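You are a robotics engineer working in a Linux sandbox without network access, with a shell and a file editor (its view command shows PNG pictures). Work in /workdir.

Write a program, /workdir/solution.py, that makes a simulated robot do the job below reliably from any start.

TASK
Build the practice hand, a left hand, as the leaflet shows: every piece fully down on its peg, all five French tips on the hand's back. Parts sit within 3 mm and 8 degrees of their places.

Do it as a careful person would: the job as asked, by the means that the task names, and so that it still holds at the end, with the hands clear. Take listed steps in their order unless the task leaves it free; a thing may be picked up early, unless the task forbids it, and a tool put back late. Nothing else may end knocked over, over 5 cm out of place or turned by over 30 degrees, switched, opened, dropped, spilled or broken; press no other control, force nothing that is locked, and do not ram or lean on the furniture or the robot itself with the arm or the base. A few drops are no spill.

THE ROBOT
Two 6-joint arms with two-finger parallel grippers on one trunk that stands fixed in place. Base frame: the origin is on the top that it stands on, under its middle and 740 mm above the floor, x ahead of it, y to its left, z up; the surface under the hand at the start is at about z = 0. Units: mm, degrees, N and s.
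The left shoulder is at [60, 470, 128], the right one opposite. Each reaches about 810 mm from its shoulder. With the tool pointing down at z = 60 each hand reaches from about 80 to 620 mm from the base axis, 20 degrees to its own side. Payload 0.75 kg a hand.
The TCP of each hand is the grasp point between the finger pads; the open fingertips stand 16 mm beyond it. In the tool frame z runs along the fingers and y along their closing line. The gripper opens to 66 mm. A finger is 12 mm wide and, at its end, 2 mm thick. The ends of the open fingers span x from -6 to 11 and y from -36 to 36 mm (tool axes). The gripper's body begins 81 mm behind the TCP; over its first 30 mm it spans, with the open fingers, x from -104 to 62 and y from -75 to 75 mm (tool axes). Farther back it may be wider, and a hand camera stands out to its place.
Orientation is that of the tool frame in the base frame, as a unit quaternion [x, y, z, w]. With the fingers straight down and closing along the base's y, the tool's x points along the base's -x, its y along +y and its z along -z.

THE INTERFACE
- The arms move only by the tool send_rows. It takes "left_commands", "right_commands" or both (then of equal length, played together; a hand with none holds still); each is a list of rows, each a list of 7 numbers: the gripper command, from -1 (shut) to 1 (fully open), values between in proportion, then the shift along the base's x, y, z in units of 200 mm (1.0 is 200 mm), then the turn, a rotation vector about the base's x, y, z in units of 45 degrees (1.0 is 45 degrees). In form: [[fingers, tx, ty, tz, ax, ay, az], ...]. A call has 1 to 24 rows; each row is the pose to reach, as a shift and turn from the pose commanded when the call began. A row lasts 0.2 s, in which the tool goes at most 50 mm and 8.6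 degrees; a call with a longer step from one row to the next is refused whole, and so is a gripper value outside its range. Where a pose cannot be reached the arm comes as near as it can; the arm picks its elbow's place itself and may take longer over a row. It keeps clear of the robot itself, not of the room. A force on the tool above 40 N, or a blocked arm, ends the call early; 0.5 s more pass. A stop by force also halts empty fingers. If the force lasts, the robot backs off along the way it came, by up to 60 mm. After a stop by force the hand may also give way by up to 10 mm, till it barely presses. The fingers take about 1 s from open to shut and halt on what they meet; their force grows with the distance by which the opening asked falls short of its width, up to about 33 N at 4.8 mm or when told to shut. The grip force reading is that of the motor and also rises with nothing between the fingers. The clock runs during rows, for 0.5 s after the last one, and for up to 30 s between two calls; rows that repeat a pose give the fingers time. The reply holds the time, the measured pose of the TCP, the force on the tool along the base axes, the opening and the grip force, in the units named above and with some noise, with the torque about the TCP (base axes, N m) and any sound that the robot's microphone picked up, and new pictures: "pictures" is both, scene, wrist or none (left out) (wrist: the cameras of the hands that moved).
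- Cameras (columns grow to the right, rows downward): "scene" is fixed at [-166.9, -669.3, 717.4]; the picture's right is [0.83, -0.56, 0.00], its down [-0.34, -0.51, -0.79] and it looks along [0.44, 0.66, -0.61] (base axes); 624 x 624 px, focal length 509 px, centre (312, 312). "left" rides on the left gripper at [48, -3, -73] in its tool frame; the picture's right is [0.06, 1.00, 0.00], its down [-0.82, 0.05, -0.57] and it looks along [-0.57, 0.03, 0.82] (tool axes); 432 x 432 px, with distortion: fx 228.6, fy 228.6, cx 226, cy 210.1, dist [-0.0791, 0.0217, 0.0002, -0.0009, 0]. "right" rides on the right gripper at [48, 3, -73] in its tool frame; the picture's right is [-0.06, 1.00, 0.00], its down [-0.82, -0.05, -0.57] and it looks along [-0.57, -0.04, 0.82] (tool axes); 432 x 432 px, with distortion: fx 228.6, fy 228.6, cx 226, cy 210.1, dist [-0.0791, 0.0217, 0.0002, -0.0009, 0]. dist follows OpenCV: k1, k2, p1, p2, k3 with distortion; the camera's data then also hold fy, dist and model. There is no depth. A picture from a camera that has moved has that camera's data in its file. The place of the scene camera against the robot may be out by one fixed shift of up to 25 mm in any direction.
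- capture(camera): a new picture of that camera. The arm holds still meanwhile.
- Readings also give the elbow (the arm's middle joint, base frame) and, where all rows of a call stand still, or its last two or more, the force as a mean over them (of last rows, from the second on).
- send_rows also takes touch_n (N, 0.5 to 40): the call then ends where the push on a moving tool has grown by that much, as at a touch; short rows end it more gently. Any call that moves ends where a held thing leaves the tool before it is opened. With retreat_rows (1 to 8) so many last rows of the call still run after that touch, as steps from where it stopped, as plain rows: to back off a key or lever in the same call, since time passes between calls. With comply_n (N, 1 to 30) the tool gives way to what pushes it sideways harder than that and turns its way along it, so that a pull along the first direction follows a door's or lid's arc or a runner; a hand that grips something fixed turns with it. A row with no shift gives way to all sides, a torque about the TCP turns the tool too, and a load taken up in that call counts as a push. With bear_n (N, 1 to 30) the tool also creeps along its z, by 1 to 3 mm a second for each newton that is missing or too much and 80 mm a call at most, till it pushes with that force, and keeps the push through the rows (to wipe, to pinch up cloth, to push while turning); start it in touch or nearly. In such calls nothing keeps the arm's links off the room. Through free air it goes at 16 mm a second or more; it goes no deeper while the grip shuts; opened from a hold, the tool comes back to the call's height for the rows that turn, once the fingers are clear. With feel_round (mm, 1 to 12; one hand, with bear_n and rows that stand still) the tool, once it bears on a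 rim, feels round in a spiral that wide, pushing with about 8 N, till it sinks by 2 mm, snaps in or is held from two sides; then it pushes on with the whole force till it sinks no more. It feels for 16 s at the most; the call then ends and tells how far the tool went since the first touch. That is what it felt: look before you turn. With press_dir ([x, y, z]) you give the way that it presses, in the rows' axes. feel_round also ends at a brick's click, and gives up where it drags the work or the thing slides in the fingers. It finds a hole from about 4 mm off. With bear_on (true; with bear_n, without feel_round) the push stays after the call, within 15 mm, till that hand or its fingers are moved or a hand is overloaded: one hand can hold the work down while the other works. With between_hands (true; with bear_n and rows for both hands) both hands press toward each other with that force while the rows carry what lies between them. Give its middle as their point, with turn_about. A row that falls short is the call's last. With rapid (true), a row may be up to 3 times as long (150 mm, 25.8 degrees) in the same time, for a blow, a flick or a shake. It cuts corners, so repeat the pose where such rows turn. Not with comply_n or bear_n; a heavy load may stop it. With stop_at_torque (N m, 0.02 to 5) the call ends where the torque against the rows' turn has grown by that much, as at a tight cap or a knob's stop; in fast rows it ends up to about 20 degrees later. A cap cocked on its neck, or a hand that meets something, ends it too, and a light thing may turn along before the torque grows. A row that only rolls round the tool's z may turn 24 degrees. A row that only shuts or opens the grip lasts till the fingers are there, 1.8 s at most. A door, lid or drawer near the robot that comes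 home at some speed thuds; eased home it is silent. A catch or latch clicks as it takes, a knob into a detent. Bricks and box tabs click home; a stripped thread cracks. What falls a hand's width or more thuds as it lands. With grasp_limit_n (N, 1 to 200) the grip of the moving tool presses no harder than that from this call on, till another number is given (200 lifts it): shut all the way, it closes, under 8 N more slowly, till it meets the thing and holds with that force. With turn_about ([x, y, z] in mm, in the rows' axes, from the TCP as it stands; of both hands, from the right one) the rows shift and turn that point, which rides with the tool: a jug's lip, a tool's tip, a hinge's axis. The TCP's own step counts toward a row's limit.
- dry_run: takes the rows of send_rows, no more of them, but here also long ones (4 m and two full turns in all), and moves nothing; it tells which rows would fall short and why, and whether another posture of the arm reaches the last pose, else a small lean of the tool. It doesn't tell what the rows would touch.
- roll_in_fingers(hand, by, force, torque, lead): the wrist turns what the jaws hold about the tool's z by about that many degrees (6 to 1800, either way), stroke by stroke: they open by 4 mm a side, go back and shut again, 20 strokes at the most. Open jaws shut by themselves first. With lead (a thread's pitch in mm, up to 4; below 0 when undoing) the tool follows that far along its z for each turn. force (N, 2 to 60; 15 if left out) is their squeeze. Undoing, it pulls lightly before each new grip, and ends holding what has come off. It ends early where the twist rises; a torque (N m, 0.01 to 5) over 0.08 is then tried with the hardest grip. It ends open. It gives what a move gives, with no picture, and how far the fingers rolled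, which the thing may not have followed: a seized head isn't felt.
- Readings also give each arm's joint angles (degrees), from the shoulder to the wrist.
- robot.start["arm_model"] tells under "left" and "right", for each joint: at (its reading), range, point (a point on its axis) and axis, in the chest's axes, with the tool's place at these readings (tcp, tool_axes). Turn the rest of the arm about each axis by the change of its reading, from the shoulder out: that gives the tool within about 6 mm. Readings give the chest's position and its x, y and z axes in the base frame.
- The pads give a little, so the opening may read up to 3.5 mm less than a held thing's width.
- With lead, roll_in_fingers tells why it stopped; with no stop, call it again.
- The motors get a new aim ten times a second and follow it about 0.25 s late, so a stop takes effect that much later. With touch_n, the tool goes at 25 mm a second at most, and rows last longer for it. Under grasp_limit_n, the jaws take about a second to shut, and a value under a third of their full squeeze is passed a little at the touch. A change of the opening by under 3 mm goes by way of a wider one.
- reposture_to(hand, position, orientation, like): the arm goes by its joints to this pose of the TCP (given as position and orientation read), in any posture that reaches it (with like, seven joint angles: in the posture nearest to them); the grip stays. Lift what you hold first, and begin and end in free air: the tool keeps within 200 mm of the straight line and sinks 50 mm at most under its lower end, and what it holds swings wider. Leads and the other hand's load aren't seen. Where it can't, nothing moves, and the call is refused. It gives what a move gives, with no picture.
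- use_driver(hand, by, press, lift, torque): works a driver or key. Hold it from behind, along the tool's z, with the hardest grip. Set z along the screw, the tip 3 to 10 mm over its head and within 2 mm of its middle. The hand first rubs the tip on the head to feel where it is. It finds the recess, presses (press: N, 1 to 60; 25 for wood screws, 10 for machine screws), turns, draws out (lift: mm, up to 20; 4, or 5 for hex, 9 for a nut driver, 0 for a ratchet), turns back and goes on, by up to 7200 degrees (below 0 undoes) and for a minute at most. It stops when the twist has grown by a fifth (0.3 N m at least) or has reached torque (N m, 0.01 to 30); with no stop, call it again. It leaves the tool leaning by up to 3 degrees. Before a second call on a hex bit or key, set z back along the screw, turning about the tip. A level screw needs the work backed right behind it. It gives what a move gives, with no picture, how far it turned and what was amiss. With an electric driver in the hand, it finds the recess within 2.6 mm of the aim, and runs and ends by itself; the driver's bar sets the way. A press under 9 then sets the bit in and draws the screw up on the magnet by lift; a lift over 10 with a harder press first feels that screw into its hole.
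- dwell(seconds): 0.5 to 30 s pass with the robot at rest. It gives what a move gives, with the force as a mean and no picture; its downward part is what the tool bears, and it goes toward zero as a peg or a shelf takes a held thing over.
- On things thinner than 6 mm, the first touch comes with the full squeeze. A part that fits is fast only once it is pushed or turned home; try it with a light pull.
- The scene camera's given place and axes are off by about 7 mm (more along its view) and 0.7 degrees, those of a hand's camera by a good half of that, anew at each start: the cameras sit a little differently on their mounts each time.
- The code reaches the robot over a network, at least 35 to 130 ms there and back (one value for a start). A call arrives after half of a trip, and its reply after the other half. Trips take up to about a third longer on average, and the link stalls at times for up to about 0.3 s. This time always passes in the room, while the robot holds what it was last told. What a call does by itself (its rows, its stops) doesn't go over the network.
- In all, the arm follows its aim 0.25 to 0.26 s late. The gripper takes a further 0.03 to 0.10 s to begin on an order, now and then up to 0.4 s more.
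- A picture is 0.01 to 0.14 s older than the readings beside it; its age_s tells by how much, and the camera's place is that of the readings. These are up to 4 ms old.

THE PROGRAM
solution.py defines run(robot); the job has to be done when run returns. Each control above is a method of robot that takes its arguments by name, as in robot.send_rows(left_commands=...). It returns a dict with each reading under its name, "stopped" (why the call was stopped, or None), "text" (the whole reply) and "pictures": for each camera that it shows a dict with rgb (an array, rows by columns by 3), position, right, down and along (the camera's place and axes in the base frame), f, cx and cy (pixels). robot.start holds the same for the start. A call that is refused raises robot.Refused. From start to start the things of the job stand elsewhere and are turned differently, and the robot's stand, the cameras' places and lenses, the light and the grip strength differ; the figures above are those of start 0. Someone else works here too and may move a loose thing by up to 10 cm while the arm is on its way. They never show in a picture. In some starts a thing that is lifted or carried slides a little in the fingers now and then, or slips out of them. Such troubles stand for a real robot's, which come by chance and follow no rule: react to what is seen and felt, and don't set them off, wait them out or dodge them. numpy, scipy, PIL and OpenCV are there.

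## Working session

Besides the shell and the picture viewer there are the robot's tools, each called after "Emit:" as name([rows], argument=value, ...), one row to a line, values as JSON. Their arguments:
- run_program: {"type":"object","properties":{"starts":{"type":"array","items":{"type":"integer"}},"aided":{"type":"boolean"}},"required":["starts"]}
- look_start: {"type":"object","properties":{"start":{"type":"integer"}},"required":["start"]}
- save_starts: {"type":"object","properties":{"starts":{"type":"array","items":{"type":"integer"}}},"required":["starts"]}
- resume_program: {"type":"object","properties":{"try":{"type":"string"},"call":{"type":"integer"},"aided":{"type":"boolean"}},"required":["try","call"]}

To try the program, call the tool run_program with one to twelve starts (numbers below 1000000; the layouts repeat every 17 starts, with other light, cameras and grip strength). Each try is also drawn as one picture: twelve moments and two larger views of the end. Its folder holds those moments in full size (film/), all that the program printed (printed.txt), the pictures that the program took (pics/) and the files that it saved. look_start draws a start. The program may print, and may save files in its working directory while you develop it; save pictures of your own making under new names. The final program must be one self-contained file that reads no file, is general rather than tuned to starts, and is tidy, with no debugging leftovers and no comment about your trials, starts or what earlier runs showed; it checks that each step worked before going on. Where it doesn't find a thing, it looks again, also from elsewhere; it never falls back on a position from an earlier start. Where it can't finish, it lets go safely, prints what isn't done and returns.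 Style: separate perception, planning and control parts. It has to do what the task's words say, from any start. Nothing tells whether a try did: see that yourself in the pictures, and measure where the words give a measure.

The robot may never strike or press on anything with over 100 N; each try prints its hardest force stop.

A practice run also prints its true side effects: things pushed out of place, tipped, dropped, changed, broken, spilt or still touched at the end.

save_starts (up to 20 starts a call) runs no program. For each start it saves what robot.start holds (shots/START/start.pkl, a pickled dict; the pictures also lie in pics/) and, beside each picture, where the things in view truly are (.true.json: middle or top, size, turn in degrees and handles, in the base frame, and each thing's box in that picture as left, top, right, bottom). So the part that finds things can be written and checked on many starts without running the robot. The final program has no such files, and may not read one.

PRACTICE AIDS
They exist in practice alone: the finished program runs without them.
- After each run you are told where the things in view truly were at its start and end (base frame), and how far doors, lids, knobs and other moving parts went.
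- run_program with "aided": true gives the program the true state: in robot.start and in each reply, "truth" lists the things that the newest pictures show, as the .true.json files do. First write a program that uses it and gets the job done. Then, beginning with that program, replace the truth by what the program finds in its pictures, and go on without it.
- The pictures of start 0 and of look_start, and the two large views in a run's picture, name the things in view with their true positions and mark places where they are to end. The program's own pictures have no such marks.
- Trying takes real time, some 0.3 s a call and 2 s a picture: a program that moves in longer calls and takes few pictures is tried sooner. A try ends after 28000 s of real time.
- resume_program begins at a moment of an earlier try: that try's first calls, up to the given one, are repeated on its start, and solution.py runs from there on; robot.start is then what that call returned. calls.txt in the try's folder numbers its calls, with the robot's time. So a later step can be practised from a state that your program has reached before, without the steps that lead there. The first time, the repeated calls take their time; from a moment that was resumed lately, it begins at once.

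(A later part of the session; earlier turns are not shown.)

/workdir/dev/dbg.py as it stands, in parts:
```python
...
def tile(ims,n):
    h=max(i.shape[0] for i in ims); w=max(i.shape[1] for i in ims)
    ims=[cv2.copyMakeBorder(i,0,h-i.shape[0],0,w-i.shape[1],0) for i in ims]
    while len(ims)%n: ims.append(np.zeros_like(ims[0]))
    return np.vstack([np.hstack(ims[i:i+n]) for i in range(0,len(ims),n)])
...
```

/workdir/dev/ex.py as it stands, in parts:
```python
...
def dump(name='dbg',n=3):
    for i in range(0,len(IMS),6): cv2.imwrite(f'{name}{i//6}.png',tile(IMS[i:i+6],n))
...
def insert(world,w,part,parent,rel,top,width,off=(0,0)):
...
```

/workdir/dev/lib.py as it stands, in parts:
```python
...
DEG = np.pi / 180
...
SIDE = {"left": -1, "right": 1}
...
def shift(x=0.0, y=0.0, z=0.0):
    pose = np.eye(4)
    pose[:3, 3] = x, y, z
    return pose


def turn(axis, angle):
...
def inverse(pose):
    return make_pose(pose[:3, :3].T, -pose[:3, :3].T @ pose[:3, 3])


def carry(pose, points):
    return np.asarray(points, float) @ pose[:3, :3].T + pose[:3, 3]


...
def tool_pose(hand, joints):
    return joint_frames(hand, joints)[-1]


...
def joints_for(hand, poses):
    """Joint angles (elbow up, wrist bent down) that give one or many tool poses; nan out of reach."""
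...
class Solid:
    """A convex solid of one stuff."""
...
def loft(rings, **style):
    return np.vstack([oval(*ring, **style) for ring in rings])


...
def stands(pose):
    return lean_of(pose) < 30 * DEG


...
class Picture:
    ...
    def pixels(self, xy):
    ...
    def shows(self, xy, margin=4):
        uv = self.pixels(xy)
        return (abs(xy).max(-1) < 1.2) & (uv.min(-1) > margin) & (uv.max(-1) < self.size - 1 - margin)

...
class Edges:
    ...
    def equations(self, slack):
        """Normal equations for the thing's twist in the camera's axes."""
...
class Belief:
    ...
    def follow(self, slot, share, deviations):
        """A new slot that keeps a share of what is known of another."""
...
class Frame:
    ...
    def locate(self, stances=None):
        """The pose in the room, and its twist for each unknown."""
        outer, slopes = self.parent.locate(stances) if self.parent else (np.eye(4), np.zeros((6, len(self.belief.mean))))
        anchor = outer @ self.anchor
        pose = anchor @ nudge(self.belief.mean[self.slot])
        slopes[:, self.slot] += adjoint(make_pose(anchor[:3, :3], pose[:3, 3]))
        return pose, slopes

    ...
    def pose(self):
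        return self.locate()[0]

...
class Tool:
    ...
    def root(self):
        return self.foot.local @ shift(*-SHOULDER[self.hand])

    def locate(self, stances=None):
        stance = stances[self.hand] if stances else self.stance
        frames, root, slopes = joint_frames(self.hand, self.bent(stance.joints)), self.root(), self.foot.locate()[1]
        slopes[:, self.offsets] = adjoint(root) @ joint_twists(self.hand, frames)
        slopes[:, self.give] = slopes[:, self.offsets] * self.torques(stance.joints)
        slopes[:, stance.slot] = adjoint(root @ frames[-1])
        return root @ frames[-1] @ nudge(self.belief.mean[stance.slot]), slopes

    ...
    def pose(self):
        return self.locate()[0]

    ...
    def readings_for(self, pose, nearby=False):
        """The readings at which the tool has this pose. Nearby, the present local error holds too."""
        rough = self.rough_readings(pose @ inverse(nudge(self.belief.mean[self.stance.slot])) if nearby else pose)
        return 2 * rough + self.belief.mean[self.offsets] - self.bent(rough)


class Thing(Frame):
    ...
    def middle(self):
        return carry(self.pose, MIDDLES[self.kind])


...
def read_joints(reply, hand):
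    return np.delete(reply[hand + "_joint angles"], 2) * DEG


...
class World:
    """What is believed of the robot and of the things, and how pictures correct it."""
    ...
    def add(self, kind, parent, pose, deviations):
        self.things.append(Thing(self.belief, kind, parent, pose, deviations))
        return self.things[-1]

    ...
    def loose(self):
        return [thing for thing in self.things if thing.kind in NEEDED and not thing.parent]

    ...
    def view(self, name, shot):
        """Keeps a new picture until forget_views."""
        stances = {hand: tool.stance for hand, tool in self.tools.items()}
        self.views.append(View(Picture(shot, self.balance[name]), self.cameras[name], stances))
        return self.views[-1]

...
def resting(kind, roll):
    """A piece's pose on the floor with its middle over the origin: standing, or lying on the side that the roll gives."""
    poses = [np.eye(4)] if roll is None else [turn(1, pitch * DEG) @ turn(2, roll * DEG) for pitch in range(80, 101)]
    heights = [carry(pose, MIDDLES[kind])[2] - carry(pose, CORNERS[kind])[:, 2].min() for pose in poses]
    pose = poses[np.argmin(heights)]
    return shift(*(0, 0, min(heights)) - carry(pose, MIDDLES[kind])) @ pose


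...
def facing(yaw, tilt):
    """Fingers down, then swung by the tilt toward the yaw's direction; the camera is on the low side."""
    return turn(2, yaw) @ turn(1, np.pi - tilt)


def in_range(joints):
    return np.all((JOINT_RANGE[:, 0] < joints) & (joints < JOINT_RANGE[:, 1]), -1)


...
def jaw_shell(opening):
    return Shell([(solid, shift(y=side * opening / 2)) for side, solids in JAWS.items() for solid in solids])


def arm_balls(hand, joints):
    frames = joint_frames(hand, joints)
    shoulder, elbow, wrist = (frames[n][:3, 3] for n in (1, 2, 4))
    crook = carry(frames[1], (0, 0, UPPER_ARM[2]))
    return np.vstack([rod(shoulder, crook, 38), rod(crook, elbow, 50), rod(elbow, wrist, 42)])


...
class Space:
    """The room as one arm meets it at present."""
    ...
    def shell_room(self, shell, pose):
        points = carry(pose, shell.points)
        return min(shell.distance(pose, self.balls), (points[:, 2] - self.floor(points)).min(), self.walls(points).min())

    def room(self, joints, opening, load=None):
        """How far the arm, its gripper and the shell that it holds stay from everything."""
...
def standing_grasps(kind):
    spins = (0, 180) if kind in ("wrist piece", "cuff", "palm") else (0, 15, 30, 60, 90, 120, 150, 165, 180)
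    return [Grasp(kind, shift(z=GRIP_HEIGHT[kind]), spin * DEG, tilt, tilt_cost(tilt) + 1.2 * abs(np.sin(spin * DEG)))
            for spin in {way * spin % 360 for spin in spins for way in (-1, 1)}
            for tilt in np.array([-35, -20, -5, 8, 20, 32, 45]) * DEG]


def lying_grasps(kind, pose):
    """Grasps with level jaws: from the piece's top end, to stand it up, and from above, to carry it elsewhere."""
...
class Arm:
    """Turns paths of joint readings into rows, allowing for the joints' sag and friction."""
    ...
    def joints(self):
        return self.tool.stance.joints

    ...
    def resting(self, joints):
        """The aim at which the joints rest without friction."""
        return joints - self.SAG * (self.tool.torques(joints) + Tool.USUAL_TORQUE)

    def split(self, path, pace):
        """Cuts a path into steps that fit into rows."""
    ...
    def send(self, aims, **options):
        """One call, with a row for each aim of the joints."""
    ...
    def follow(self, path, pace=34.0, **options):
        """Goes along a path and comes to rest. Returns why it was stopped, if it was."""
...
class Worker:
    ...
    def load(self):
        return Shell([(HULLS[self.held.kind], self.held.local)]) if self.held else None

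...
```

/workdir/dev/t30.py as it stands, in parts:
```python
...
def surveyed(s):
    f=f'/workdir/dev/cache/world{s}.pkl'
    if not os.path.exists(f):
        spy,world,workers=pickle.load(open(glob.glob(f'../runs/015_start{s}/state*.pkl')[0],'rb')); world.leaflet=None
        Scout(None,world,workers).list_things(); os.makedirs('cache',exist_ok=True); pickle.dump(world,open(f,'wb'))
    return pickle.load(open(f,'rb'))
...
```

```bash
cd /workdir/dev; cat > t31.py <<'E'
from t30 import *
def why(s,xy):
    W=surveyed(s); p=min(W.loose(),key=lambda t:np.linalg.norm(t.middle[:2]-xy))
    print(s,p.kind,p.middle.round(),p.pose[:3,2].round(2),p.pose[:3,0].round(2),'stand',W.stand.pose[:2,3].round(),'leaf',W.leaflet[:2,3].round())
    G=standing_grasps(p.kind) if stands(p.pose) else lying_grasps(p.kind,p.pose)
    for h in HANDS:
        sp=Space(W,h,[p],parked=True)
        for g in G:
            T=p.pose@g.pose; q=sp.tool.readings_for(T)
            if np.isnan(q).any() or abs(q[3])>2.4: continue
            o=g.openings[-1] if g.openings else round(g.width+8)
            arm=arm_balls(h,q)
            print('  ',h[0],T[:3,2].round(1),(q/DEG).round(),int(in_range(q)),g.openings,'jaw %.0f body %.0f'%(sp.shell_room(jaw_shell(o),T),sp.shell_room(BODY_SHELL,T)),'room %.0f'%sp.room(q,o))
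why(3,(162,-314)); why(7,(146,348)); why(14,(32,-107))
W=surveyed(14); print([(t.kind,t.middle.round()) for t in W.loose() if t.kind=='fingertip'])
E
OMP_NUM_THREADS=1 python t31.py; python -c "
import pickle;s=pickle.load(open('../shots/0/start.pkl','rb'));print([j['range'] for j in s['arm_model']['left']['joints']] if 'joints' in s['arm_model']['left'] else s['arm_model']['left'])"
```

```text
3 cuff [ 162. -314.   10.] [0. 0. 1.] [1.   0.07 0.  ] stand [280. -10.] leaf [399.  -6.]
   r [-0.6 -0.  -0.8] [ 34.   6. 135.  22.  74.  22.] 1 [66.0, 61] jaw -1 body -18 room -23
   r [-0.3 -0.  -0.9] [ 40.  -5. 141.  17.  63.  31.] 1 [66.0, 61] jaw 4 body -11 room -16
   r [-0.1 -0.  -1. ] [ 50. -15. 148.   8.  53.  46.] 1 [66.0, 61] jaw 6 body -9 room -14
   r [ 0.1  0.  -1. ] [ 62. -21. 153.  -7.  46.  69.] 1 [66.0, 61] jaw -12 body -9 room -14
   r [ 0.3  0.  -0.9] [ 76. -23. 157. -26.  46.  97.] 1 [66.0, 61] jaw -15 body -9 room -15
   r [ 0.5  0.  -0.8] [ 92. -19. 160. -42.  51. 126.] 1 [66.0, 61] jaw -15 body -9 room -15
   r [ 0.7  0.  -0.7] [107.  -9. 161. -52.  60. 151.] 1 [66.0, 61] jaw -17 body -9 room -17
   r [ 0.6  0.  -0.8] [ 98. -16. 161. -45.  53. -45.] 1 [66.0, 61] jaw -13 body -9 room -14
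   r [ 0.3  0.  -0.9] [ 79. -23. 158. -26.  46. -80.] 1 [66.0, 61] jaw -15 body -9 room -15
   r [ 0.1  0.  -1. ] [  61.  -20.  153.   -3.   48. -115.] 1 [66.0, 61] jaw -17 body -9 room -17
   r [-0.1 -0.  -1. ] [  49.  -14.  148.   11.   55. -136.] 1 [66.0, 61] jaw 5 body -5 room -10
   r [-0.3 -0.  -0.9] [  41.   -6.  142.   17.   63. -148.] 1 [66.0, 61] jaw 4 body -5 room -10
   r [-0.5 -0.  -0.8] [  36.    3.  137.   21.   72. -156.] 1 [66.0, 61] jaw 3 body -20 room -25
   r [-0.7 -0.  -0.7] [  32.   12.  131.   24.   81. -161.] 1 [66.0, 61] jaw -5 body -25 room -30
7 short joint [146. 348.   9.] [-0.1   0.99 -0.03] [ 0.   -0.03 -1.  ] stand [279.  -9.] leaf [397.  55.]
   l [ 0.1 -0.8 -0.6] [-39.  -2. 176.  56.  59.   9.] 0 [39, 31, 25] jaw -53 body -82 room -100
   l [ 0.1 -0.8 -0.6] [ -36.   -7.  176.   57.   61. -168.] 0 [39, 31, 25] jaw -41 body -84 room -100
   l [ 0.1 -0.7 -0.7] [-27. -19. 176.  56.  58.  28.] 0 [39, 31, 25] jaw -48 body -77 room -100
   l [ 0.1 -0.7 -0.7] [ -23.  -23.  176.   56.   59. -147.] 0 [39, 31, 25] jaw -43 body -77 room -100
   l [ 0.1 -0.6 -0.8] [-10. -33. 175.  52.  54.  52.] 0 [39, 31, 25] jaw -43 body -66 room -100
   l [ 0.1 -0.6 -0.8] [  -5.  -35.  175.   53.   53. -124.] 0 [39, 31, 25] jaw -34 body -78 room -100
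   l [ 0.1 -0.5 -0.9] [  9. -40. 173.  44.  47.  78.] 1 [39, 31, 25] jaw -44 body -62 room -67
   l [ 0.1 -0.5 -0.9] [ 14. -40. 172.  44.  46. -97.] 1 [39, 31, 25] jaw -27 body -68 room -73
   l [ 0.  -0.3 -1. ] [ 39. -36. 166.  19.  41. 125.] 1 [39, 31, 25] jaw -27 body -35 room -45
   l [ 0.  -0.3 -1. ] [ 41. -35. 165.  18.  40. -52.] 1 [39, 31, 25] jaw -5 body -37 room -48
   l [-0.  0. -1.] [ 54. -25. 158.   2.  48. 152.] 1 [39, 31, 25] jaw 5 body -35 room -40
   l [ 0. -0. -1.] [ 55. -24. 157.   2.  47. -27.] 1 [39, 31, 25] jaw 6 body -6 room -35
   l [-0.   0.3 -1. ] [ 62. -13. 150.  -4.  58. 164.] 1 [39, 31, 25] jaw 5 body -34 room -39
   l [-0.   0.3 -1. ] [ 63. -12. 149.  -4.  58. -15.] 1 [39, 31, 25] jaw 5 body 8 room 3
14 short joint [  32. -107.    8.] [-0.99  0.14 -0.05] [-0.14 -0.99 -0.  ] stand [273.  -8.] leaf [392.  -4.]
   l [ 0.8 -0.1 -0.6] [110.  65.  37. -51.  90. -68.] 1 [39, 31, 25] jaw -2 body -19 room -24
   l [ 0.8 -0.1 -0.6] [110.  64.  38. -51.  90. 111.] 1 [39, 31, 25] jaw -2 body -12 room -17
   l [ 0.7 -0.1 -0.7] [108.  62.  40. -43.  87. -70.] 1 [39, 31, 25] jaw -2 body -12 room -30
   l [ 0.7 -0.1 -0.7] [108.  61.  40. -43.  87. 110.] 1 [39, 31, 25] jaw -2 body -12 room -35
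   l [ 0.6 -0.1 -0.8] [106.  59.  41. -36.  85. -73.] 1 [39, 31, 25] jaw -2 body -12 room -54
   l [ 0.6 -0.1 -0.8] [105.  58.  42. -36.  84. 107.] 1 [39, 31, 25] jaw -2 body -12 room -59
   l [ 0.5 -0.1 -0.9] [104.  57.  42. -28.  83. -76.] 1 [39, 31, 25] jaw -2 body -12 room -73
   l [ 0.5 -0.1 -0.9] [103.  56.  43. -28.  83. 104.] 1 [39, 31, 25] jaw -2 body -12 room -69
   l [ 0.3 -0.  -1. ] [ 98.  55.  43. -13.  81. -83.] 1 [39, 31, 25] jaw -2 body -12 room -29
   l [ 0.3 -0.  -1. ] [ 98.  54.  43. -13.  81.  96.] 1 [39, 31, 25] jaw 2 body -12 room -24
   l [-0.  0. -1.] [ 93.  55.  41.   2.  82. -90.] 1 [39, 31, 25] jaw 5 body -12 room -17
   l [-0.  0. -1.] [92. 55. 40.  2. 82. 89.] 1 [39, 31, 25] jaw 5 body -12 room -17
   l [-0.3  0.  -1. ] [ 87.  58.  36.  17.  87. -96.] 1 [39, 31, 25] jaw 5 body -7 room -12
   l [-0.3  0.  -1. ] [87. 59. 35. 17. 87. 83.] 1 [39, 31, 25] jaw 5 body -12 room -17
   r [ 0.8 -0.1 -0.6] [117.  35.  99. -42.  87. -38.] 1 [39, 31, 25] jaw -2 body -19 room -24
   r [ 0.8 -0.1 -0.6] [117.  34. 100. -42.  87. 142.] 1 [39, 31, 25] jaw -2 body -12 room -17
   r [ 0.7 -0.1 -0.7] [115.  31. 102. -38.  81. -41.] 1 [39, 31, 25] jaw -2 body -12 room -17
   r [ 0.7 -0.1 -0.7] [114.  30. 102. -38.  81. 139.] 1 [39, 31, 25] jaw -2 body -12 room -17
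   r [ 0.6 -0.1 -0.8] [112.  27. 104. -34.  75. -44.] 1 [39, 31, 25] jaw -2 body -12 room -17
   r [ 0.6 -0.1 -0.8] [112.  26. 105. -34.  75. 135.] 1 [39, 31, 25] jaw -2 body -12 room -17
   r [ 0.5 -0.1 -0.9] [109.  23. 107. -29.  69. -49.] 1 [39, 31, 25] jaw -2 body -12 room -17
   r [ 0.5 -0.1 -0.9] [109.  22. 107. -29.  69. 130.] 1 [39, 31, 25] jaw -2 body -12 room -17
   r [ 0.3 -0.  -1. ] [102.  17. 111. -17.  59. -61.] 1 [39, 31, 25] jaw -2 body -12 room -17
   r [ 0.3 -0.  -1. ] [101.  17. 112. -17.  59. 118.] 1 [39, 31, 25] jaw 2 body -12 room -17
   r [-0.  0. -1.] [ 94.  14. 115.  -0.  53. -79.] 1 [39, 31, 25] jaw 5 body -12 room -17
   r [-0.  0. -1.] [ 93.  14. 115.  -0.  53. 100.] 1 [39, 31, 25] jaw 5 body -12 room -17
   r [-0.3  0.  -1. ] [  85.   13.  117.   19.   52. -100.] 1 [39, 31, 25] jaw 5 body -7 room -12
   r [-0.3  0.  -1. ] [ 84.  14. 117.  19.  52.  79.] 1 [39, 31, 25] jaw 5 body -12 room -17
[('fingertip', array([ 36., 180.,   7.])), ('fingertip', array([154., 334.,   7.])), ('fingertip', array([210., 320.,  18.])), ('fingertip', array([362., -19.,  18.])), ('fingertip', array([106.,  25.,  18.]))]
{'at': [35.94, -11.45, 0.0, 81.88, 0.1, 110.59, 35.73], 'range': [[-175.0, 175.0], [-104.0, 70.0], [0.0, 0.0], [2.0, 178.0], [-175.0, 175.0], [-105.0, 126.0], [-175.0, 175.0]], 'point': [[60.0, 470.0, -48.0], [60.0, 470.0, 0.0], [60.0, 470.0, 0.0], [59.0, 470.7, 305.9], [211.6, 360.1, 372.9], [287.9, 304.8, 406.4], [286.3, 305.8, 301.7]], 'axis': [[0.0, 0.0, -1.0], [0.5869, 0.8096, 0.0], [0.0, 0.0, 0.0], [0.5869, 0.8096, 0.0], [-0.7629, 0.553, -0.335], [0.5874, 0.8093, -0.0016], [0.0153, -0.0092, 0.9998]], 'slides': [False, False, False, False, False, False, False], 'tcp': [284.9, 306.6, 206.7], 'tool_axes': [[-0.9999, 0.0033, 0.0146], [0.0035, 1.0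, 0.0091], [-0.0146, 0.0091, -0.9999]]}
```

```bash
cd /workdir/dev; cat > t32.py <<'E'
from dbg import *
import glob,sys
def draw(im,view,solids,pose,col,sc):
    for s in solids:
        P=carry(inverse(view.pose)@pose,s.points)
        H=ConvexHull(s.points); E=set()
        for k,(tri,nb) in enumerate(zip(H.simplices,H.neighbors)):
            for m in range(3):
                if H.equations[k,:3]@H.equations[nb[m],:3]<0.999: E.add(tuple(sorted(np.delete(tri,m))))
        for a,b in E:
            L=np.linspace(P[a],P[b],20); L=L[L[:,2]>20]; xy=L[:,:2]/L[:,2:]; xy=xy[abs(xy).max(1)<1.2]
            if len(xy)>1: cv2.polylines(im,[np.int32((view.picture.pixels(xy)+.5)*sc)],False,col,1)
def bright(view,sc): return cv2.resize(np.uint8(255*(view.picture.image[...,::-1]/255.)**0.45),None,fx=sc,fy=sc,interpolation=cv2.INTER_CUBIC)
if __name__=='__main__':
    spy,W,_=pickle.load(open(glob.glob('../runs/015_start7/state*.pkl')[0],'rb'))
    for n,v in enumerate(W.views):
        out=[]
        for name,p in (('L',(60,470,50)),('R',(60,-470,50)),('M',(0,0,80))):
            c=carry(inverse(v.pose),p)
            if c[2]>0 and v.picture.shows(c[None,:2]/c[2],30)[0]: out.append((name,round(np.linalg.norm(c))))
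        print(n,v.pose[:3,3].round(),out,end='; ')
E
OMP_NUM_THREADS=1 python t32.py; cat clear.py | head -20
```

```text
0 [-272. -463.  668.] [('M', 796)]; 1 [312. 318. 297.] [('R', 863)]; 2 [137. 238. 292.] []; 3 [167. 155. 276.] [('R', 673), ('M', 300)]; 4 [ 71.  86. 276.] [('R', 600), ('M', 226)]; 5 [227.  94. 302.] []; 6 [260.  96. 273.] [('R', 641)]; 7 [281. 151. 277.] []; 8 [293. 332. 276.] []; 9 [268. 388. 300.] []; 10 [157. 396. 304.] [('L', 282)]; 11 [235. 238. 299.] [('R', 771), ('M', 400)]; 12 [ 318. -342.  293.] [('L', 885)]; 13 [ 125. -315.  301.] [('L', 827), ('M', 405)]; 14 [ 138. -205.  270.] [('L', 714), ('M', 312)]; 15 [ 29. -93. 274.] [('L', 607), ('M', 217)]; 16 [ 226. -117.  301.] []; 17 [ 262. -117.  273.] [('L', 659)]; 18 [ 278. -168.  274.] []; 19 [ 289. -347.  276.] []; 20 [ 208. -391.  299.] []; 21 [ 161. -407.  300.] []; 22 [ 186. -330.  272.] [('L', 840), ('M', 425)]; from kin import *
def grid(xs,ys,zs): return np.stack(np.meshgrid(xs,ys,zs),-1).reshape(-1,3)
def tool_points(w=66):
    P=[]
    for z in np.linspace(16,-81,11):
        t=(16-z)/97
        P.append(grid([-6-12*t,2,11+12*t],[-w/2-3-38*t,-w/2-2-19*t,-w/2,w/2,w/2+2+19*t,w/2+3+38*t],[z]))
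    P.append(grid(np.linspace(-104,62,10),np.linspace(-75,75,9),[-81,-111]))
    P.append(grid(np.linspace(-104,50,6),[-40,0,40],[-140,-170]))
    P.append(grid([-40,0,40],[-40,0,40],[-200,-230]))
    return np.vstack(P)
TP=tool_points()
def clearance(h,q,things,base):
    p,R,ax,pt=fk(h,q,True); P=TP@R.T+p
    r=np.zeros(len(P))
    F=np.linspace(pt[2],pt[3],8); P=np.vstack([P,F]); r=np.r_[r,np.full(8,40)]
    d=[P[:,2]-6-r]
    for t in things:
        c=t['centre']; rad=max(t['size'])/2 if t['tilt']>30 else t['size'][0]/2
        d.append(np.maximum(np.hypot(P[:,0]-c[0],P[:,1]-c[1])-rad,P[:,2]-t['foot_top_z'][1])-r)
```

```bash
cd /workdir/dev; cat > t33.py <<'E'
from t32 import *
spy,W,_=pickle.load(open(glob.glob('../runs/015_start7/state*.pkl')[0],'rb'))
ims=[]
def cyl(r,z0,z1,x=0,y=0,n=16): return Solid(loft(((r,r,z0,x,y),(r,r,z1,x,y)),power=2,count=n))
for n in (10,4,15,3):
    v=W.views[n]; im=bright(v,2)
    for h in HANDS:
        F=W.tools[h].root()@shift(*SHOULDER[h]*(1,1,0))
        draw(im,v,[cyl(104,0,18,n=8),cyl(70,18,80)],F,(0,255,0),2)
        draw(im,v,GRIPPER_BODY,W.tools[h].locate(v.stances)[0],(0,0,255),2) if v.camera is not W.cameras[h] else 0
    draw(im,v,MAST,np.eye(4),(255,255,0),2)
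    ims.append(im)
cv2.imwrite('/tmp/a.png',tile(ims,2))
E
OMP_NUM_THREADS=1 python t33.py
```

```text
(no output)
```

View /tmp/a.png

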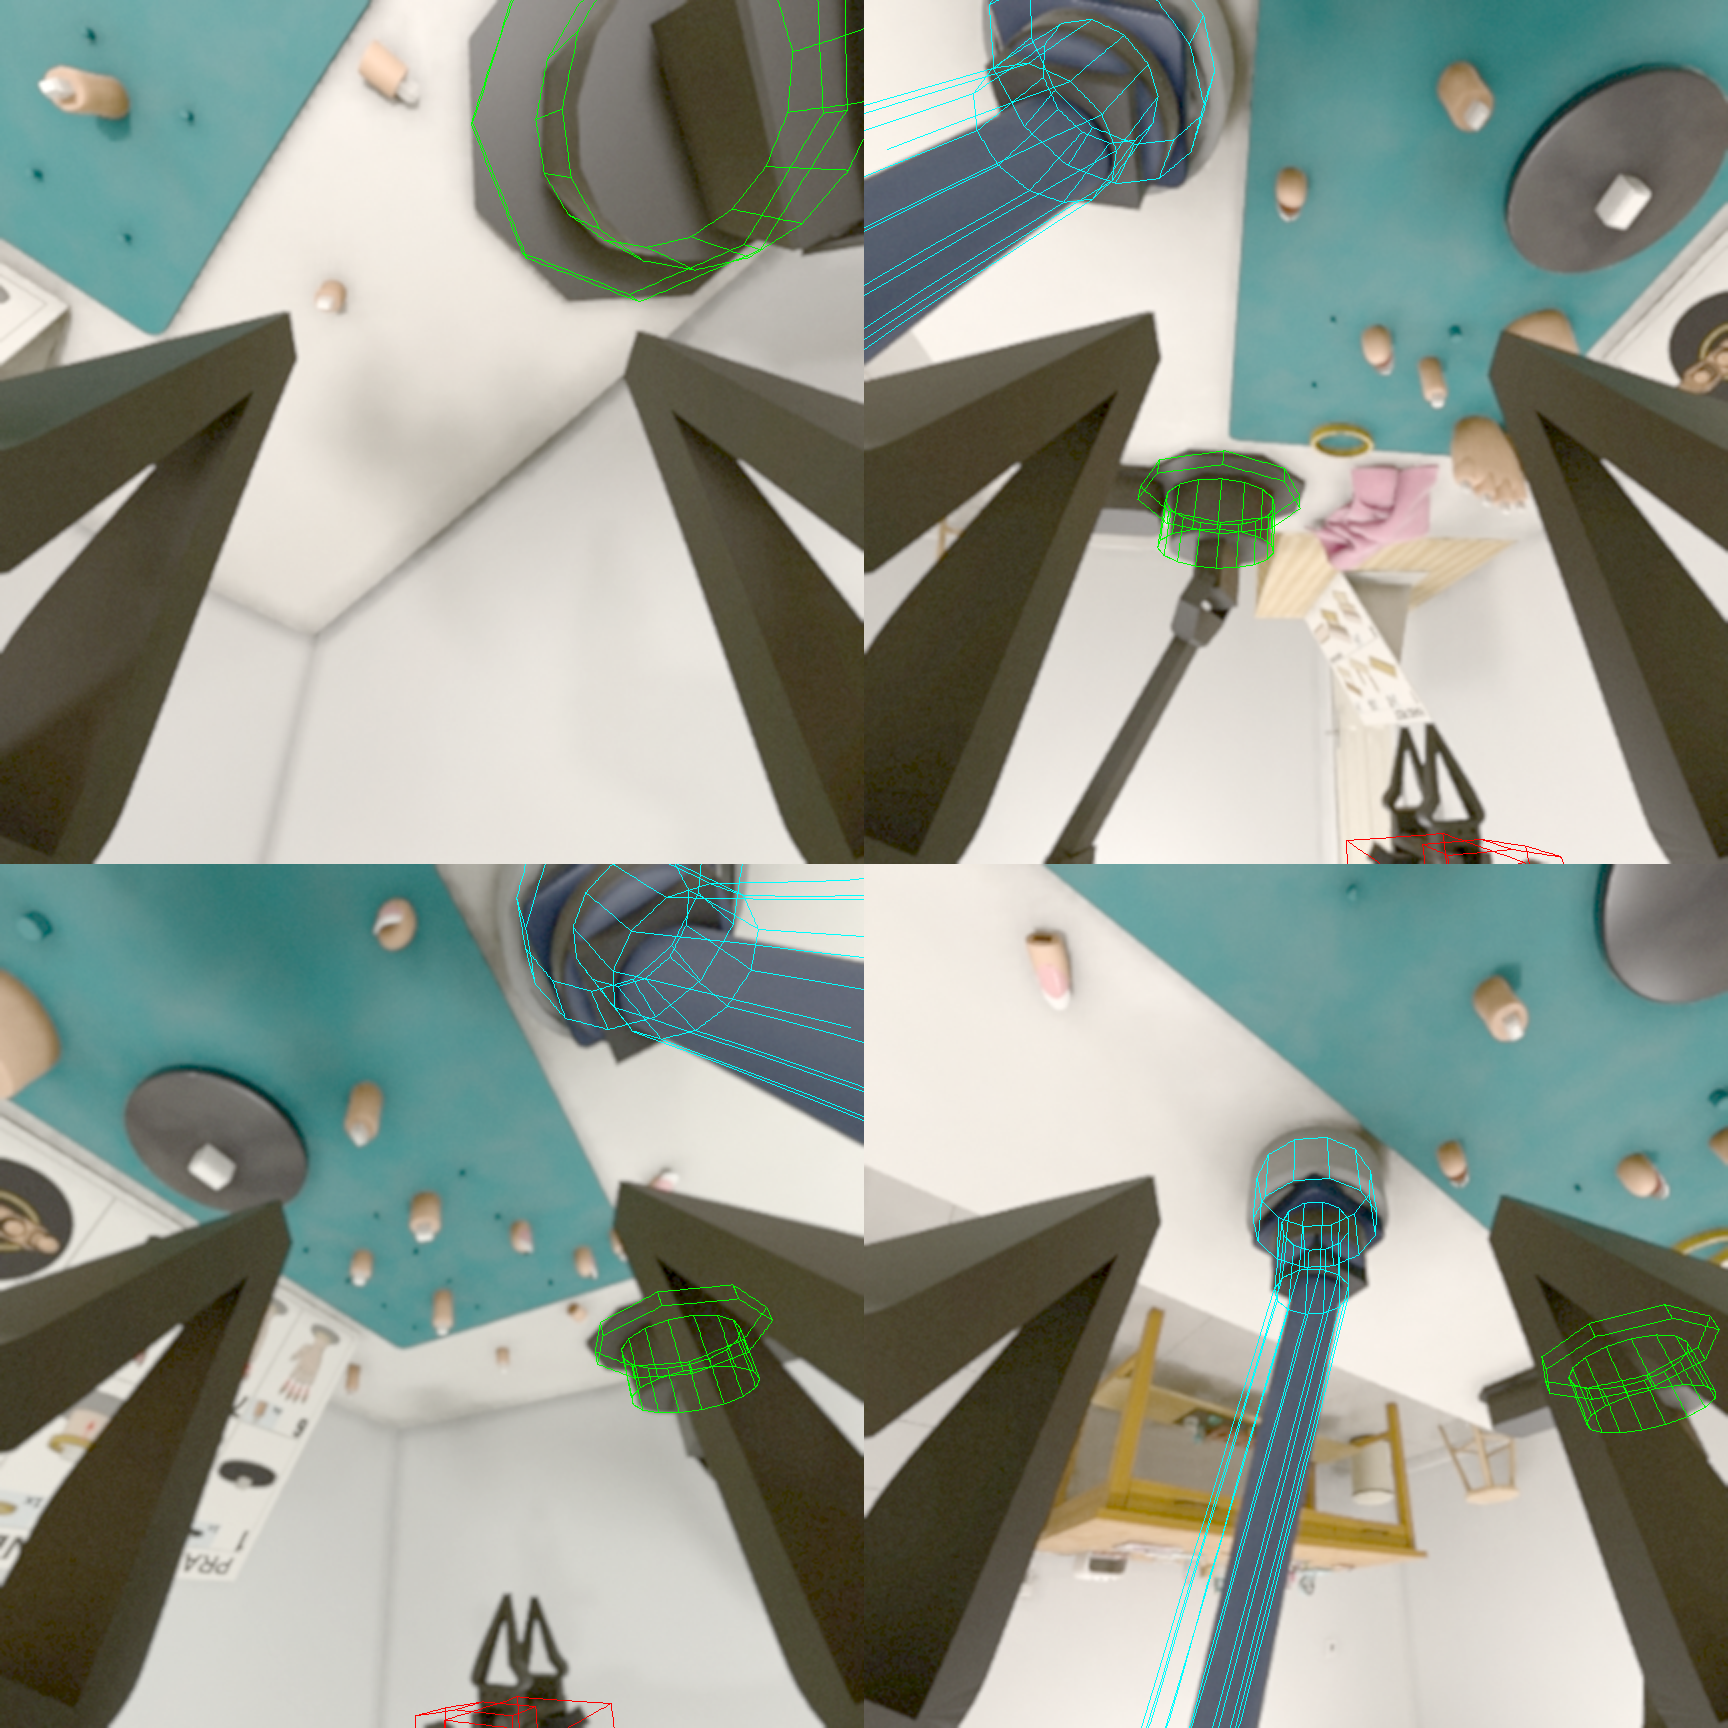

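```bash
cd /workdir/dev; cat > t34.py <<'E'
from t32 import *
import json
ims=[]
for run,n in (('021_start4',0),('021_start15',0)):
    fs=sorted(glob.glob(f'../runs/{run}/pics/*.png'))
    pairs=[(a,b) for a,b in zip(fs,fs[1:]) if int(os.path.basename(b)[:3])-int(os.path.basename(a)[:3])==1 and a[-9:]!=b[-9:]]
    for a,b in pairs[2::9][:3]:
        ims.append(cv2.resize(np.uint8(255*(cv2.imread(b)/255.)**0.45),None,fx=1.3,fy=1.3,interpolation=cv2.INTER_CUBIC))
cv2.imwrite('/tmp/a.png',tile(ims,3))
E
OMP_NUM_THREADS=1 python t34.py
```

```text
(no output)
```

View /tmp/a.png

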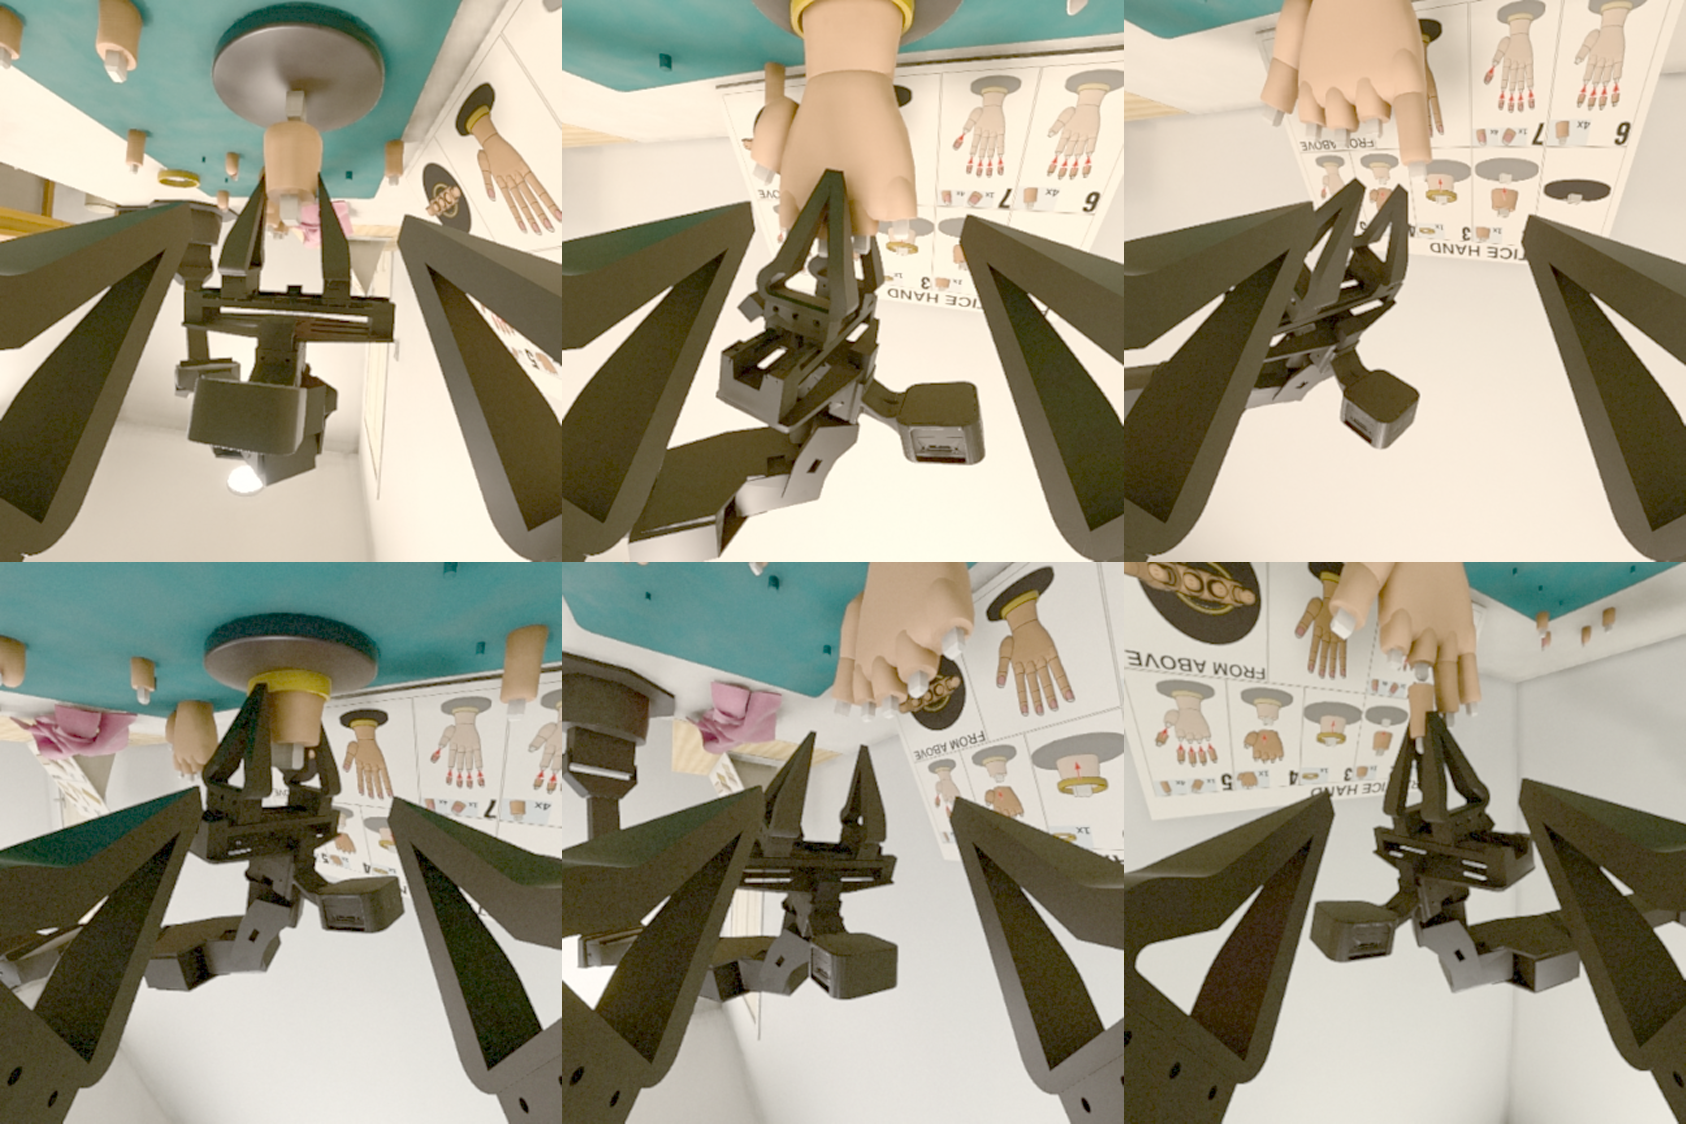

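```bash
cd /workdir/dev; cat > t35.py <<'E'
import numpy as np,sys,glob
np.set_printoptions(linewidth=200,suppress=True,precision=2)
R=[]
for f in glob.glob('../runs/021*/full.txt'):
    prev=None;k=0
    for l in open(f):
        w=l.split()
        if len(w)>2 and w[1]=='INCH':
            v=np.array(w[4:],float).reshape(5,6); 
            k=k+1 if prev is not None and abs(prev[0]+prev[4]-v[0]).max()<1.0 else 0
            between=v[0]-(prev[0]+prev[4]) if k else np.zeros(6)
            R.append((k,int(w[3]),v,between)); prev=v
K=np.array([r[0] for r in R]);S=np.array([r[1] for r in R]);V=np.array([r[2] for r in R]);B=np.array([r[3] for r in R])
print(len(R))
for j in (1,3,5):
    for ks in ((0,0),(1,1),(2,3),(4,8),(9,99)):
        m=(K>=ks[0])&(K<=ks[1])&(S==0)&(V[:,2,j]==0)
        d=V[m,4,j]*np.sign(V[m,1,j])
        print('j%d'%(j+1),ks,m.sum(),'mean along lead %.2f sd %.2f'%(d.mean(),d.std()),np.percentile(d,[5,25,50,75,95]))
m=(abs(B).max(1)>0); print('between',m.sum(),B[m].std(0))
for r in R[200:236]: print(r[0],r[1],r[2][2][[0,2,4]],r[2][3][[0,2,4]],'->',r[2][4],r[3] if abs(r[3]).max()>0 else '')
E
python t35.py
```

```text
541
j2 (0, 0) 39 mean along lead 0.14 sd 0.12 [-0.01  0.07  0.11  0.19  0.33]
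j2 (1, 1) 39 mean along lead 0.03 sd 0.07 [-0.08 -0.01  0.02  0.07  0.13]
j2 (2, 3) 79 mean along lead 0.01 sd 0.07 [-0.09 -0.03  0.01  0.05  0.13]
j2 (4, 8) 110 mean along lead 0.02 sd 0.08 [-0.08 -0.03  0.02  0.06  0.14]
j2 (9, 99) 197 mean along lead -0.01 sd 0.06 [-0.1  -0.04 -0.    0.03  0.09]
j4 (0, 0) 41 mean along lead 0.13 sd 0.51 [-0.17 -0.03  0.07  0.15  0.25]
j4 (1, 1) 42 mean along lead 0.03 sd 0.20 [-0.22 -0.03  0.02  0.11  0.31]
j4 (2, 3) 85 mean along lead -0.03 sd 0.15 [-0.27 -0.09 -0.01  0.06  0.19]
j4 (4, 8) 118 mean along lead -0.01 sd 0.26 [-0.2  -0.08 -0.    0.06  0.21]
j4 (9, 99) 197 mean along lead 0.00 sd 0.12 [-0.2  -0.06  0.    0.06  0.22]
j6 (0, 0) 41 mean along lead 0.25 sd 0.57 [-0.06  0.04  0.13  0.27  0.6 ]
j6 (1, 1) 42 mean along lead 0.01 sd 0.25 [-0.34 -0.05  0.02  0.12  0.27]
j6 (2, 3) 85 mean along lead 0.01 sd 0.17 [-0.23 -0.06  0.02  0.13  0.21]
j6 (4, 8) 118 mean along lead -0.01 sd 0.22 [-0.18 -0.08  0.    0.08  0.22]
j6 (9, 99) 197 mean along lead 0.00 sd 0.10 [-0.18 -0.06  0.01  0.07  0.16]
between 489 [0.02 0.03 0.08 0.04 0.09 0.04]
4 0 [ 0.12  0.37 -0.48] [ 0.  0. -0.] -> [ 0.14  0.03  0.21 -0.03 -0.27  0.09] [0. 0. 0. 0. 0. 0.]
5 0 [ 0.03  0.21 -0.28] [ 0.  0. -0.] -> [ 0.33 -0.14  0.53 -0.34 -0.9   0.38] [ 0.  0.  0.  0. -0.  0.]
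6 0 [-0.07  0.01  0.  ] [-0.45  0.   -0.  ] -> [-0.19  0.04  0.02  0.36  0.12 -0.06] [-0.  0.  0.  0.  0. -0.]
7 0 [ 0.7   3.5  -5.09] [ 0.45  0.   -0.  ] -> [ 0.74 -0.36  3.66 -0.17 -5.49  0.19] [-0.03 -0.02  0.04  0.02 -0.01 -0.04]
0 0 [ 0.35  3.33 -5.79] [ 0.45  0.   -0.  ] -> [ 0.69 -0.16  3.4  -0.17 -5.67  0.06] 
1 0 [-0.    1.49 -2.79] [ 0.  0. -0.] -> [-0.03 -0.07  1.81  0.31 -3.23 -0.27] [ 0.  0.  0. -0.  0. -0.]
2 0 [ 0.14  2.19 -4.11] [ 0.  0. -0.] -> [ 0.    0.01  1.9  -0.07 -3.84 -0.1 ] [-0.06 -0.12  0.1   0.13 -0.09 -0.13]
3 0 [ 0.18  1.08 -1.85] [ 0.  0. -0.] -> [ 0.04 -0.02  0.82 -0.11 -1.6   0.14] [ 0.  0. -0.  0.  0.  0.]
4 0 [ 0.2   0.61 -0.93] [ 0.  0. -0.] -> [ 0.07  0.03  0.59  0.05 -0.86 -0.12] [ 0.  0. -0.  0.  0.  0.]
5 0 [ 0.14  0.23 -0.4 ] [ 0.  0. -0.] -> [ 0.29  0.    0.21 -0.16 -0.57  0.18] [-0.  0.  0. -0. -0. -0.]
0 0 [ 0.01  2.22 -2.52] [ 0.    0.48 -0.27] -> [ 0.04  0.3   1.56 -0.1  -2.55  0.11] 
1 0 [ 0.01  0.63 -0.23] [ 0.  0. -0.] -> [ 0.04  0.09  0.67  0.09 -0.3   0.06] [ 0.  0. -0.  0.  0.  0.]
2 0 [-0.05  0.47 -0.41] [-0.45  0.   -0.  ] -> [-0.08  0.    0.78  0.04 -0.67  0.01] [-0.  0.  0.  0. -0. -0.]
3 0 [ 0.08  0.9  -1.23] [ 0.45  0.   -0.  ] -> [ 0.33 -0.05  0.68 -0.2  -1.08  0.21] [-0.12  0.03  0.24  0.03 -0.14 -0.15]
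4 0 [-0.09  0.54 -0.62] [-0.45  0.   -0.  ] -> [-0.11  0.09  0.26  0.03 -0.24  0.11] [0. 0. 0. 0. 0. 0.]
5 0 [-0.03  0.28 -0.38] [-0.  0. -0.] -> [-0.05 -0.05  0.14  0.1  -0.22 -0.08] [ 0.  0.  0. -0.  0. -0.]
6 0 [-0.02  0.26 -0.3 ] [-0.  0. -0.] -> [ 0.01  0.12  0.06 -0.13 -0.27  0.03] [-0.  0.  0.  0.  0.  0.]
7 0 [ 0.    0.14 -0.06] [-0.  0. -0.] -> [ 0.01  0.    0.34  0.04 -0.23 -0.1 ] [-0.08 -0.    0.23  0.12 -0.25  0.04]
8 0 [ 0.06  4.32 -5.6 ] [ 0.45  0.   -0.  ] -> [ 0.14  0.2   3.31 -0.23 -4.51  0.11] [ 0. -0.  0.  0.  0.  0.]
0 0 [ 0.64  3.42 -6.85] [ 0.45  0.48 -0.27] -> [ 0.71 -0.08  3.03 -0.15 -6.9  -0.08] 
1 0 [ 0.28  1.77 -2.96] [ 0.  0. -0.] -> [ 0.36  0.01  1.64  0.11 -2.93  0.05] [-0.  0.  0. -0.  0.  0.]
2 0 [ 0.02  0.81 -1.27] [ 0.  0. -0.] -> [ 0.16 -0.01  1.02  0.   -1.59 -0.14] [0. 0. 0. 0. 0. 0.]
3 0 [ 0.24  2.04 -4.12] [ 0.  0. -0.] -> [-0.09 -0.01  1.95  0.23 -3.99 -0.39] [ 0.01 -0.    0.03  0.   -0.03  0.17]
4 0 [ 0.28  0.92 -1.82] [ 0.  0. -0.] -> [ 0.57  0.01  0.59 -0.35 -1.46  0.22] [0. 0. 0. 0. 0. 0.]
5 0 [ 0.01  0.56 -0.94] [ 0.  0. -0.] -> [-0.07 -0.08  0.6   0.09 -0.73 -0.19] [ 0. -0.  0.  0. -0.  0.]
6 0 [ 0.04  0.27 -0.64] [ 0.  0. -0.] -> [ 0.03  0.02  0.52  0.11 -1.12  0.04] [0. 0. 0. 0. 0. 0.]
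0 0 [ 0.04  1.69 -1.84] [ 0.45  0.   -0.  ] -> [ 0.01  0.25  1.1   0.2  -1.13 -0.15] 
1 0 [-0.    0.77 -0.91] [ 0.  0. -0.] -> [-0.    0.2   0.51  0.03 -0.7  -0.23] [ 0.  0.  0.  0.  0. -0.]
2 0 [-0.05  0.97 -1.5 ] [-0.45  0.   -0.  ] -> [-0.09  0.02  1.03  0.06 -1.64 -0.14] [ 0.06  0.23  0.16 -0.03  0.07  0.05]
3 0 [-0.    0.33 -0.48] [-0.  0. -0.] -> [-0.06 -0.06  0.79 -0.17 -1.05  0.16] [ 0.  0.  0. -0.  0. -0.]
4 0 [ 0.08 -0.08  0.  ] [ 0.45 -0.48 -0.  ] -> [-0.01  0.05 -0.06  0.03  0.13 -0.18] [-0.  0.  0. -0.  0.  0.]
5 0 [ 0.09 -0.1   0.  ] [ 0. -0. -0.] -> [ 0.13  0.01 -0.07 -0.09  0.29  0.18] [ 0. -0.  0.  0. -0.  0.]
6 0 [ 0.02 -0.07 -0.14] [ 0. -0. -0.] -> [-0.01 -0.01  0.04  0.09 -0.26 -0.22] [0. 0. 0. 0. 0. 0.]
7 1 [ 0.01  1.02 -1.44] [ 0.    0.48 -0.  ] -> [-0.01 -0.16  0.83  0.01 -1.47 -0.18] [ 0.02  0.04 -0.11 -0.    0.07  0.02]
0 0 [-0.15  2.95 -4.5 ] [-0.  0. -0.] -> [-0.19 -0.07  3.13  0.21 -4.48 -0.07] 
1 0 [-0.12  1.16 -2.08] [-0.  0. -0.] -> [-0.21 -0.1   1.35 -0.03 -2.17 -0.26] 
```

```bash
cd /workdir/dev; cat > t36.py <<'E'
from lib import *
import glob
np.set_printoptions(linewidth=200,suppress=True,precision=2)
R=[]
for f in glob.glob('../runs/021*/full.txt'):
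    prev=None;k=0
    for l in open(f):
        w=l.split()
        if len(w)>2 and w[1]=='INCH':
            v=np.array(w[4:],float).reshape(5,6); h=w[2]
            k=k+1 if prev is not None and abs(prev[0]+prev[4]-v[0]).max()<1.0 else 0
            P=lambda q: (tool_pose(h,q*DEG)@shift(z=25))[:3,3]
            a=SIDE[h]*v[0,0]*DEG; Rz=turn(2,-a)[:3,:3]
            want=Rz@(P(v[0]+v[2])-P(v[0])); got=Rz@(P(v[0]+v[4])-P(v[0]))
            bet=Rz@(P(v[0])-P(prev[0]+prev[4])) if k else np.zeros(3)
            R.append((k,int(w[3]),*want,*(got-want),*abs(v[3,[0,2,4]])>0,*bet,*v[2,[0,2,4]])); prev=v
R=np.array(R,float)
def rep(name,m): print(name.ljust(28),m.sum(),'mean',R[m,5:8].mean(0),'sd',R[m,5:8].std(0),'mad',1.48*np.median(abs(R[m,5:8]-np.median(R[m,5:8],0)),0))
ok=(R[:,1]==0)&(R[:,0]>0); norev=(R[:,9]==0)&(R[:,10]==0); L=np.linalg.norm(R[:,2:5],axis=1)
rep('first',(R[:,1]==0)&(R[:,0]==0))
for lo,hi in ((0,.7),(.7,1.5),(1.5,3),(3,6),(6,30)):
    rep(f'norev {lo}-{hi}',ok&norev&(L>lo)&(L<=hi)); rep(f'  rev {lo}-{hi}',ok&~norev&(L>lo)&(L<=hi))
rep('j1 rev',ok&(R[:,8]>0)); rep('j1 same',ok&(R[:,8]==0)&(R[:,14]!=0)); rep('j1 idle',ok&(R[:,14]==0))
m=abs(R[:,11:14]).max(1)>0.02; print('between',m.sum(),R[m,11:14].mean(0),R[m,11:14].std(0))
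E
python t36.py
```

```text
  File "/workdir/dev/t36.py", line 16
    R.append((k,int(w[3]),*want,*(got-want),*abs(v[3,[0,2,4]])>0,*bet,*v[2,[0,2,4]])); prev=v
                                                              ^
SyntaxError: invalid syntax
```

```bash
cd /workdir/dev; sed -i 's/\*abs(v\[3,\[0,2,4\]\])>0/*(abs(v[3,[0,2,4]])>0)/' t36.py; python t36.py
```

```text
first                        41 mean [ 0.57 -0.    0.77] sd [1.32 0.89 1.66] mad [0.96 0.68 1.19]
norev 0-0.7                  29 mean [-0.09  0.01 -0.32] sd [0.7  0.52 0.58] mad [0.41 0.35 0.27]
  rev 0-0.7                  9 mean [-0.1  -0.06 -0.24] sd [0.73 0.36 0.57] mad [1.04 0.18 0.48]
norev 0.7-1.5                109 mean [-0.1  -0.05 -0.09] sd [0.62 0.51 0.87] mad [0.58 0.46 0.77]
  rev 0.7-1.5                43 mean [-0.26 -0.08 -0.49] sd [1.07 0.54 0.87] mad [1.22 0.44 0.84]
norev 1.5-3                  60 mean [-0.06  0.11 -0.31] sd [0.49 0.46 1.2 ] mad [0.38 0.42 1.05]
  rev 1.5-3                  8 mean [0.17 0.13 0.48] sd [1.23 0.54 1.36] mad [1.93 0.36 1.34]
norev 3-6                    93 mean [ 0.15  0.11 -0.05] sd [0.77 0.67 1.78] mad [0.65 0.61 1.38]
  rev 3-6                    9 mean [1.33 0.42 2.15] sd [0.54 0.92 1.74] mad [0.57 1.17 1.66]
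norev 6-30                   59 mean [0.16 0.08 1.06] sd [0.7  0.71 1.84] mad [0.77 0.52 1.55]
  rev 6-30                   22 mean [-0.27  0.15  1.33] sd [1.52 0.88 2.16] mad [1.66 0.6  2.72]
j1 rev                       69 mean [0.18 0.08 0.7 ] sd [0.97 0.82 1.77] mad [0.97 0.94 1.57]
j1 same                      300 mean [-0.    0.06  0.04] sd [0.73 0.6  1.41] mad [0.65 0.48 0.87]
j1 idle                      73 mean [-0.13 -0.05 -0.14] sd [0.98 0.39 1.53] mad [0.8  0.21 1.24]
between 108 [-0.19 -0.03 -0.23] [0.48 0.35 0.82]
```

```bash
cd /workdir; cp solution.py dev/driver_old.py; cat > solution.py <<'E'
import sys; sys.path.insert(0,'/workdir/dev')
from dbg import *
def run(robot):
    W=World(robot.start); L=[]
    for hand,yaw in (('left',-60),('right',60)):
        arm=Arm(robot,W,hand); arm.asked=10
        q0=joints_for(hand,shift(280,-90*SIDE[hand],210)@facing(yaw*DEG,12*DEG))
        up=joints_for(hand,shift(280,-90*SIDE[hand],260)@facing(yaw*DEG,12*DEG))
        def rec(tag):
            r=arm.reply; L.append((hand,tag,r['clock'],arm.aim.copy(),arm.joints.copy(),read_joints(r,hand),np.array(r[hand+'_position']),np.array(r[hand+'_wrist_force'])))
        def step(tag,d,n=1,**o):
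            arm.send(list(np.linspace(arm.aim,arm.aim+np.array(d)*DEG,n+1)[1:]),**o); rec(tag)
        def centre(tag): arm.send([arm.resting(arm.joints)]); rec(tag)
        Z=np.zeros(6); e=np.eye(6)
        arm.follow([up]); arm.follow([q0],pace=12); rec('start')
        for i in range(8): step('hold',Z)
        arm.follow([up]); arm.follow([q0],pace=12); rec('start'); centre('centre')
        for i in range(8): step('holdc',Z)
        for i in range(12): step('j2',e[1]*.25)
        centre('centre')
        for i in range(8): step('j2up',-e[1]*.4)
        centre('centre')
        for j,d in ((0,.1),(4,.15),(2,.15),(3,.15)):
            for i in range(9): step(f'j{j+1}+',e[j]*d)
            for i in range(9): step(f'j{j+1}-',-e[j]*d)
            centre('centre')
        for i in range(3):
            step('j2long',e[1]*2.6,4,touch_n=8); step('j2back',-e[1]*3.2,4); centre('centre')
        arm.follow([joints_for(hand,shift(270,-420*SIDE[hand],290)@facing(0,0))])
    pickle.dump(L,open('log.pkl','wb'))
E
```

```text
(no output)
```

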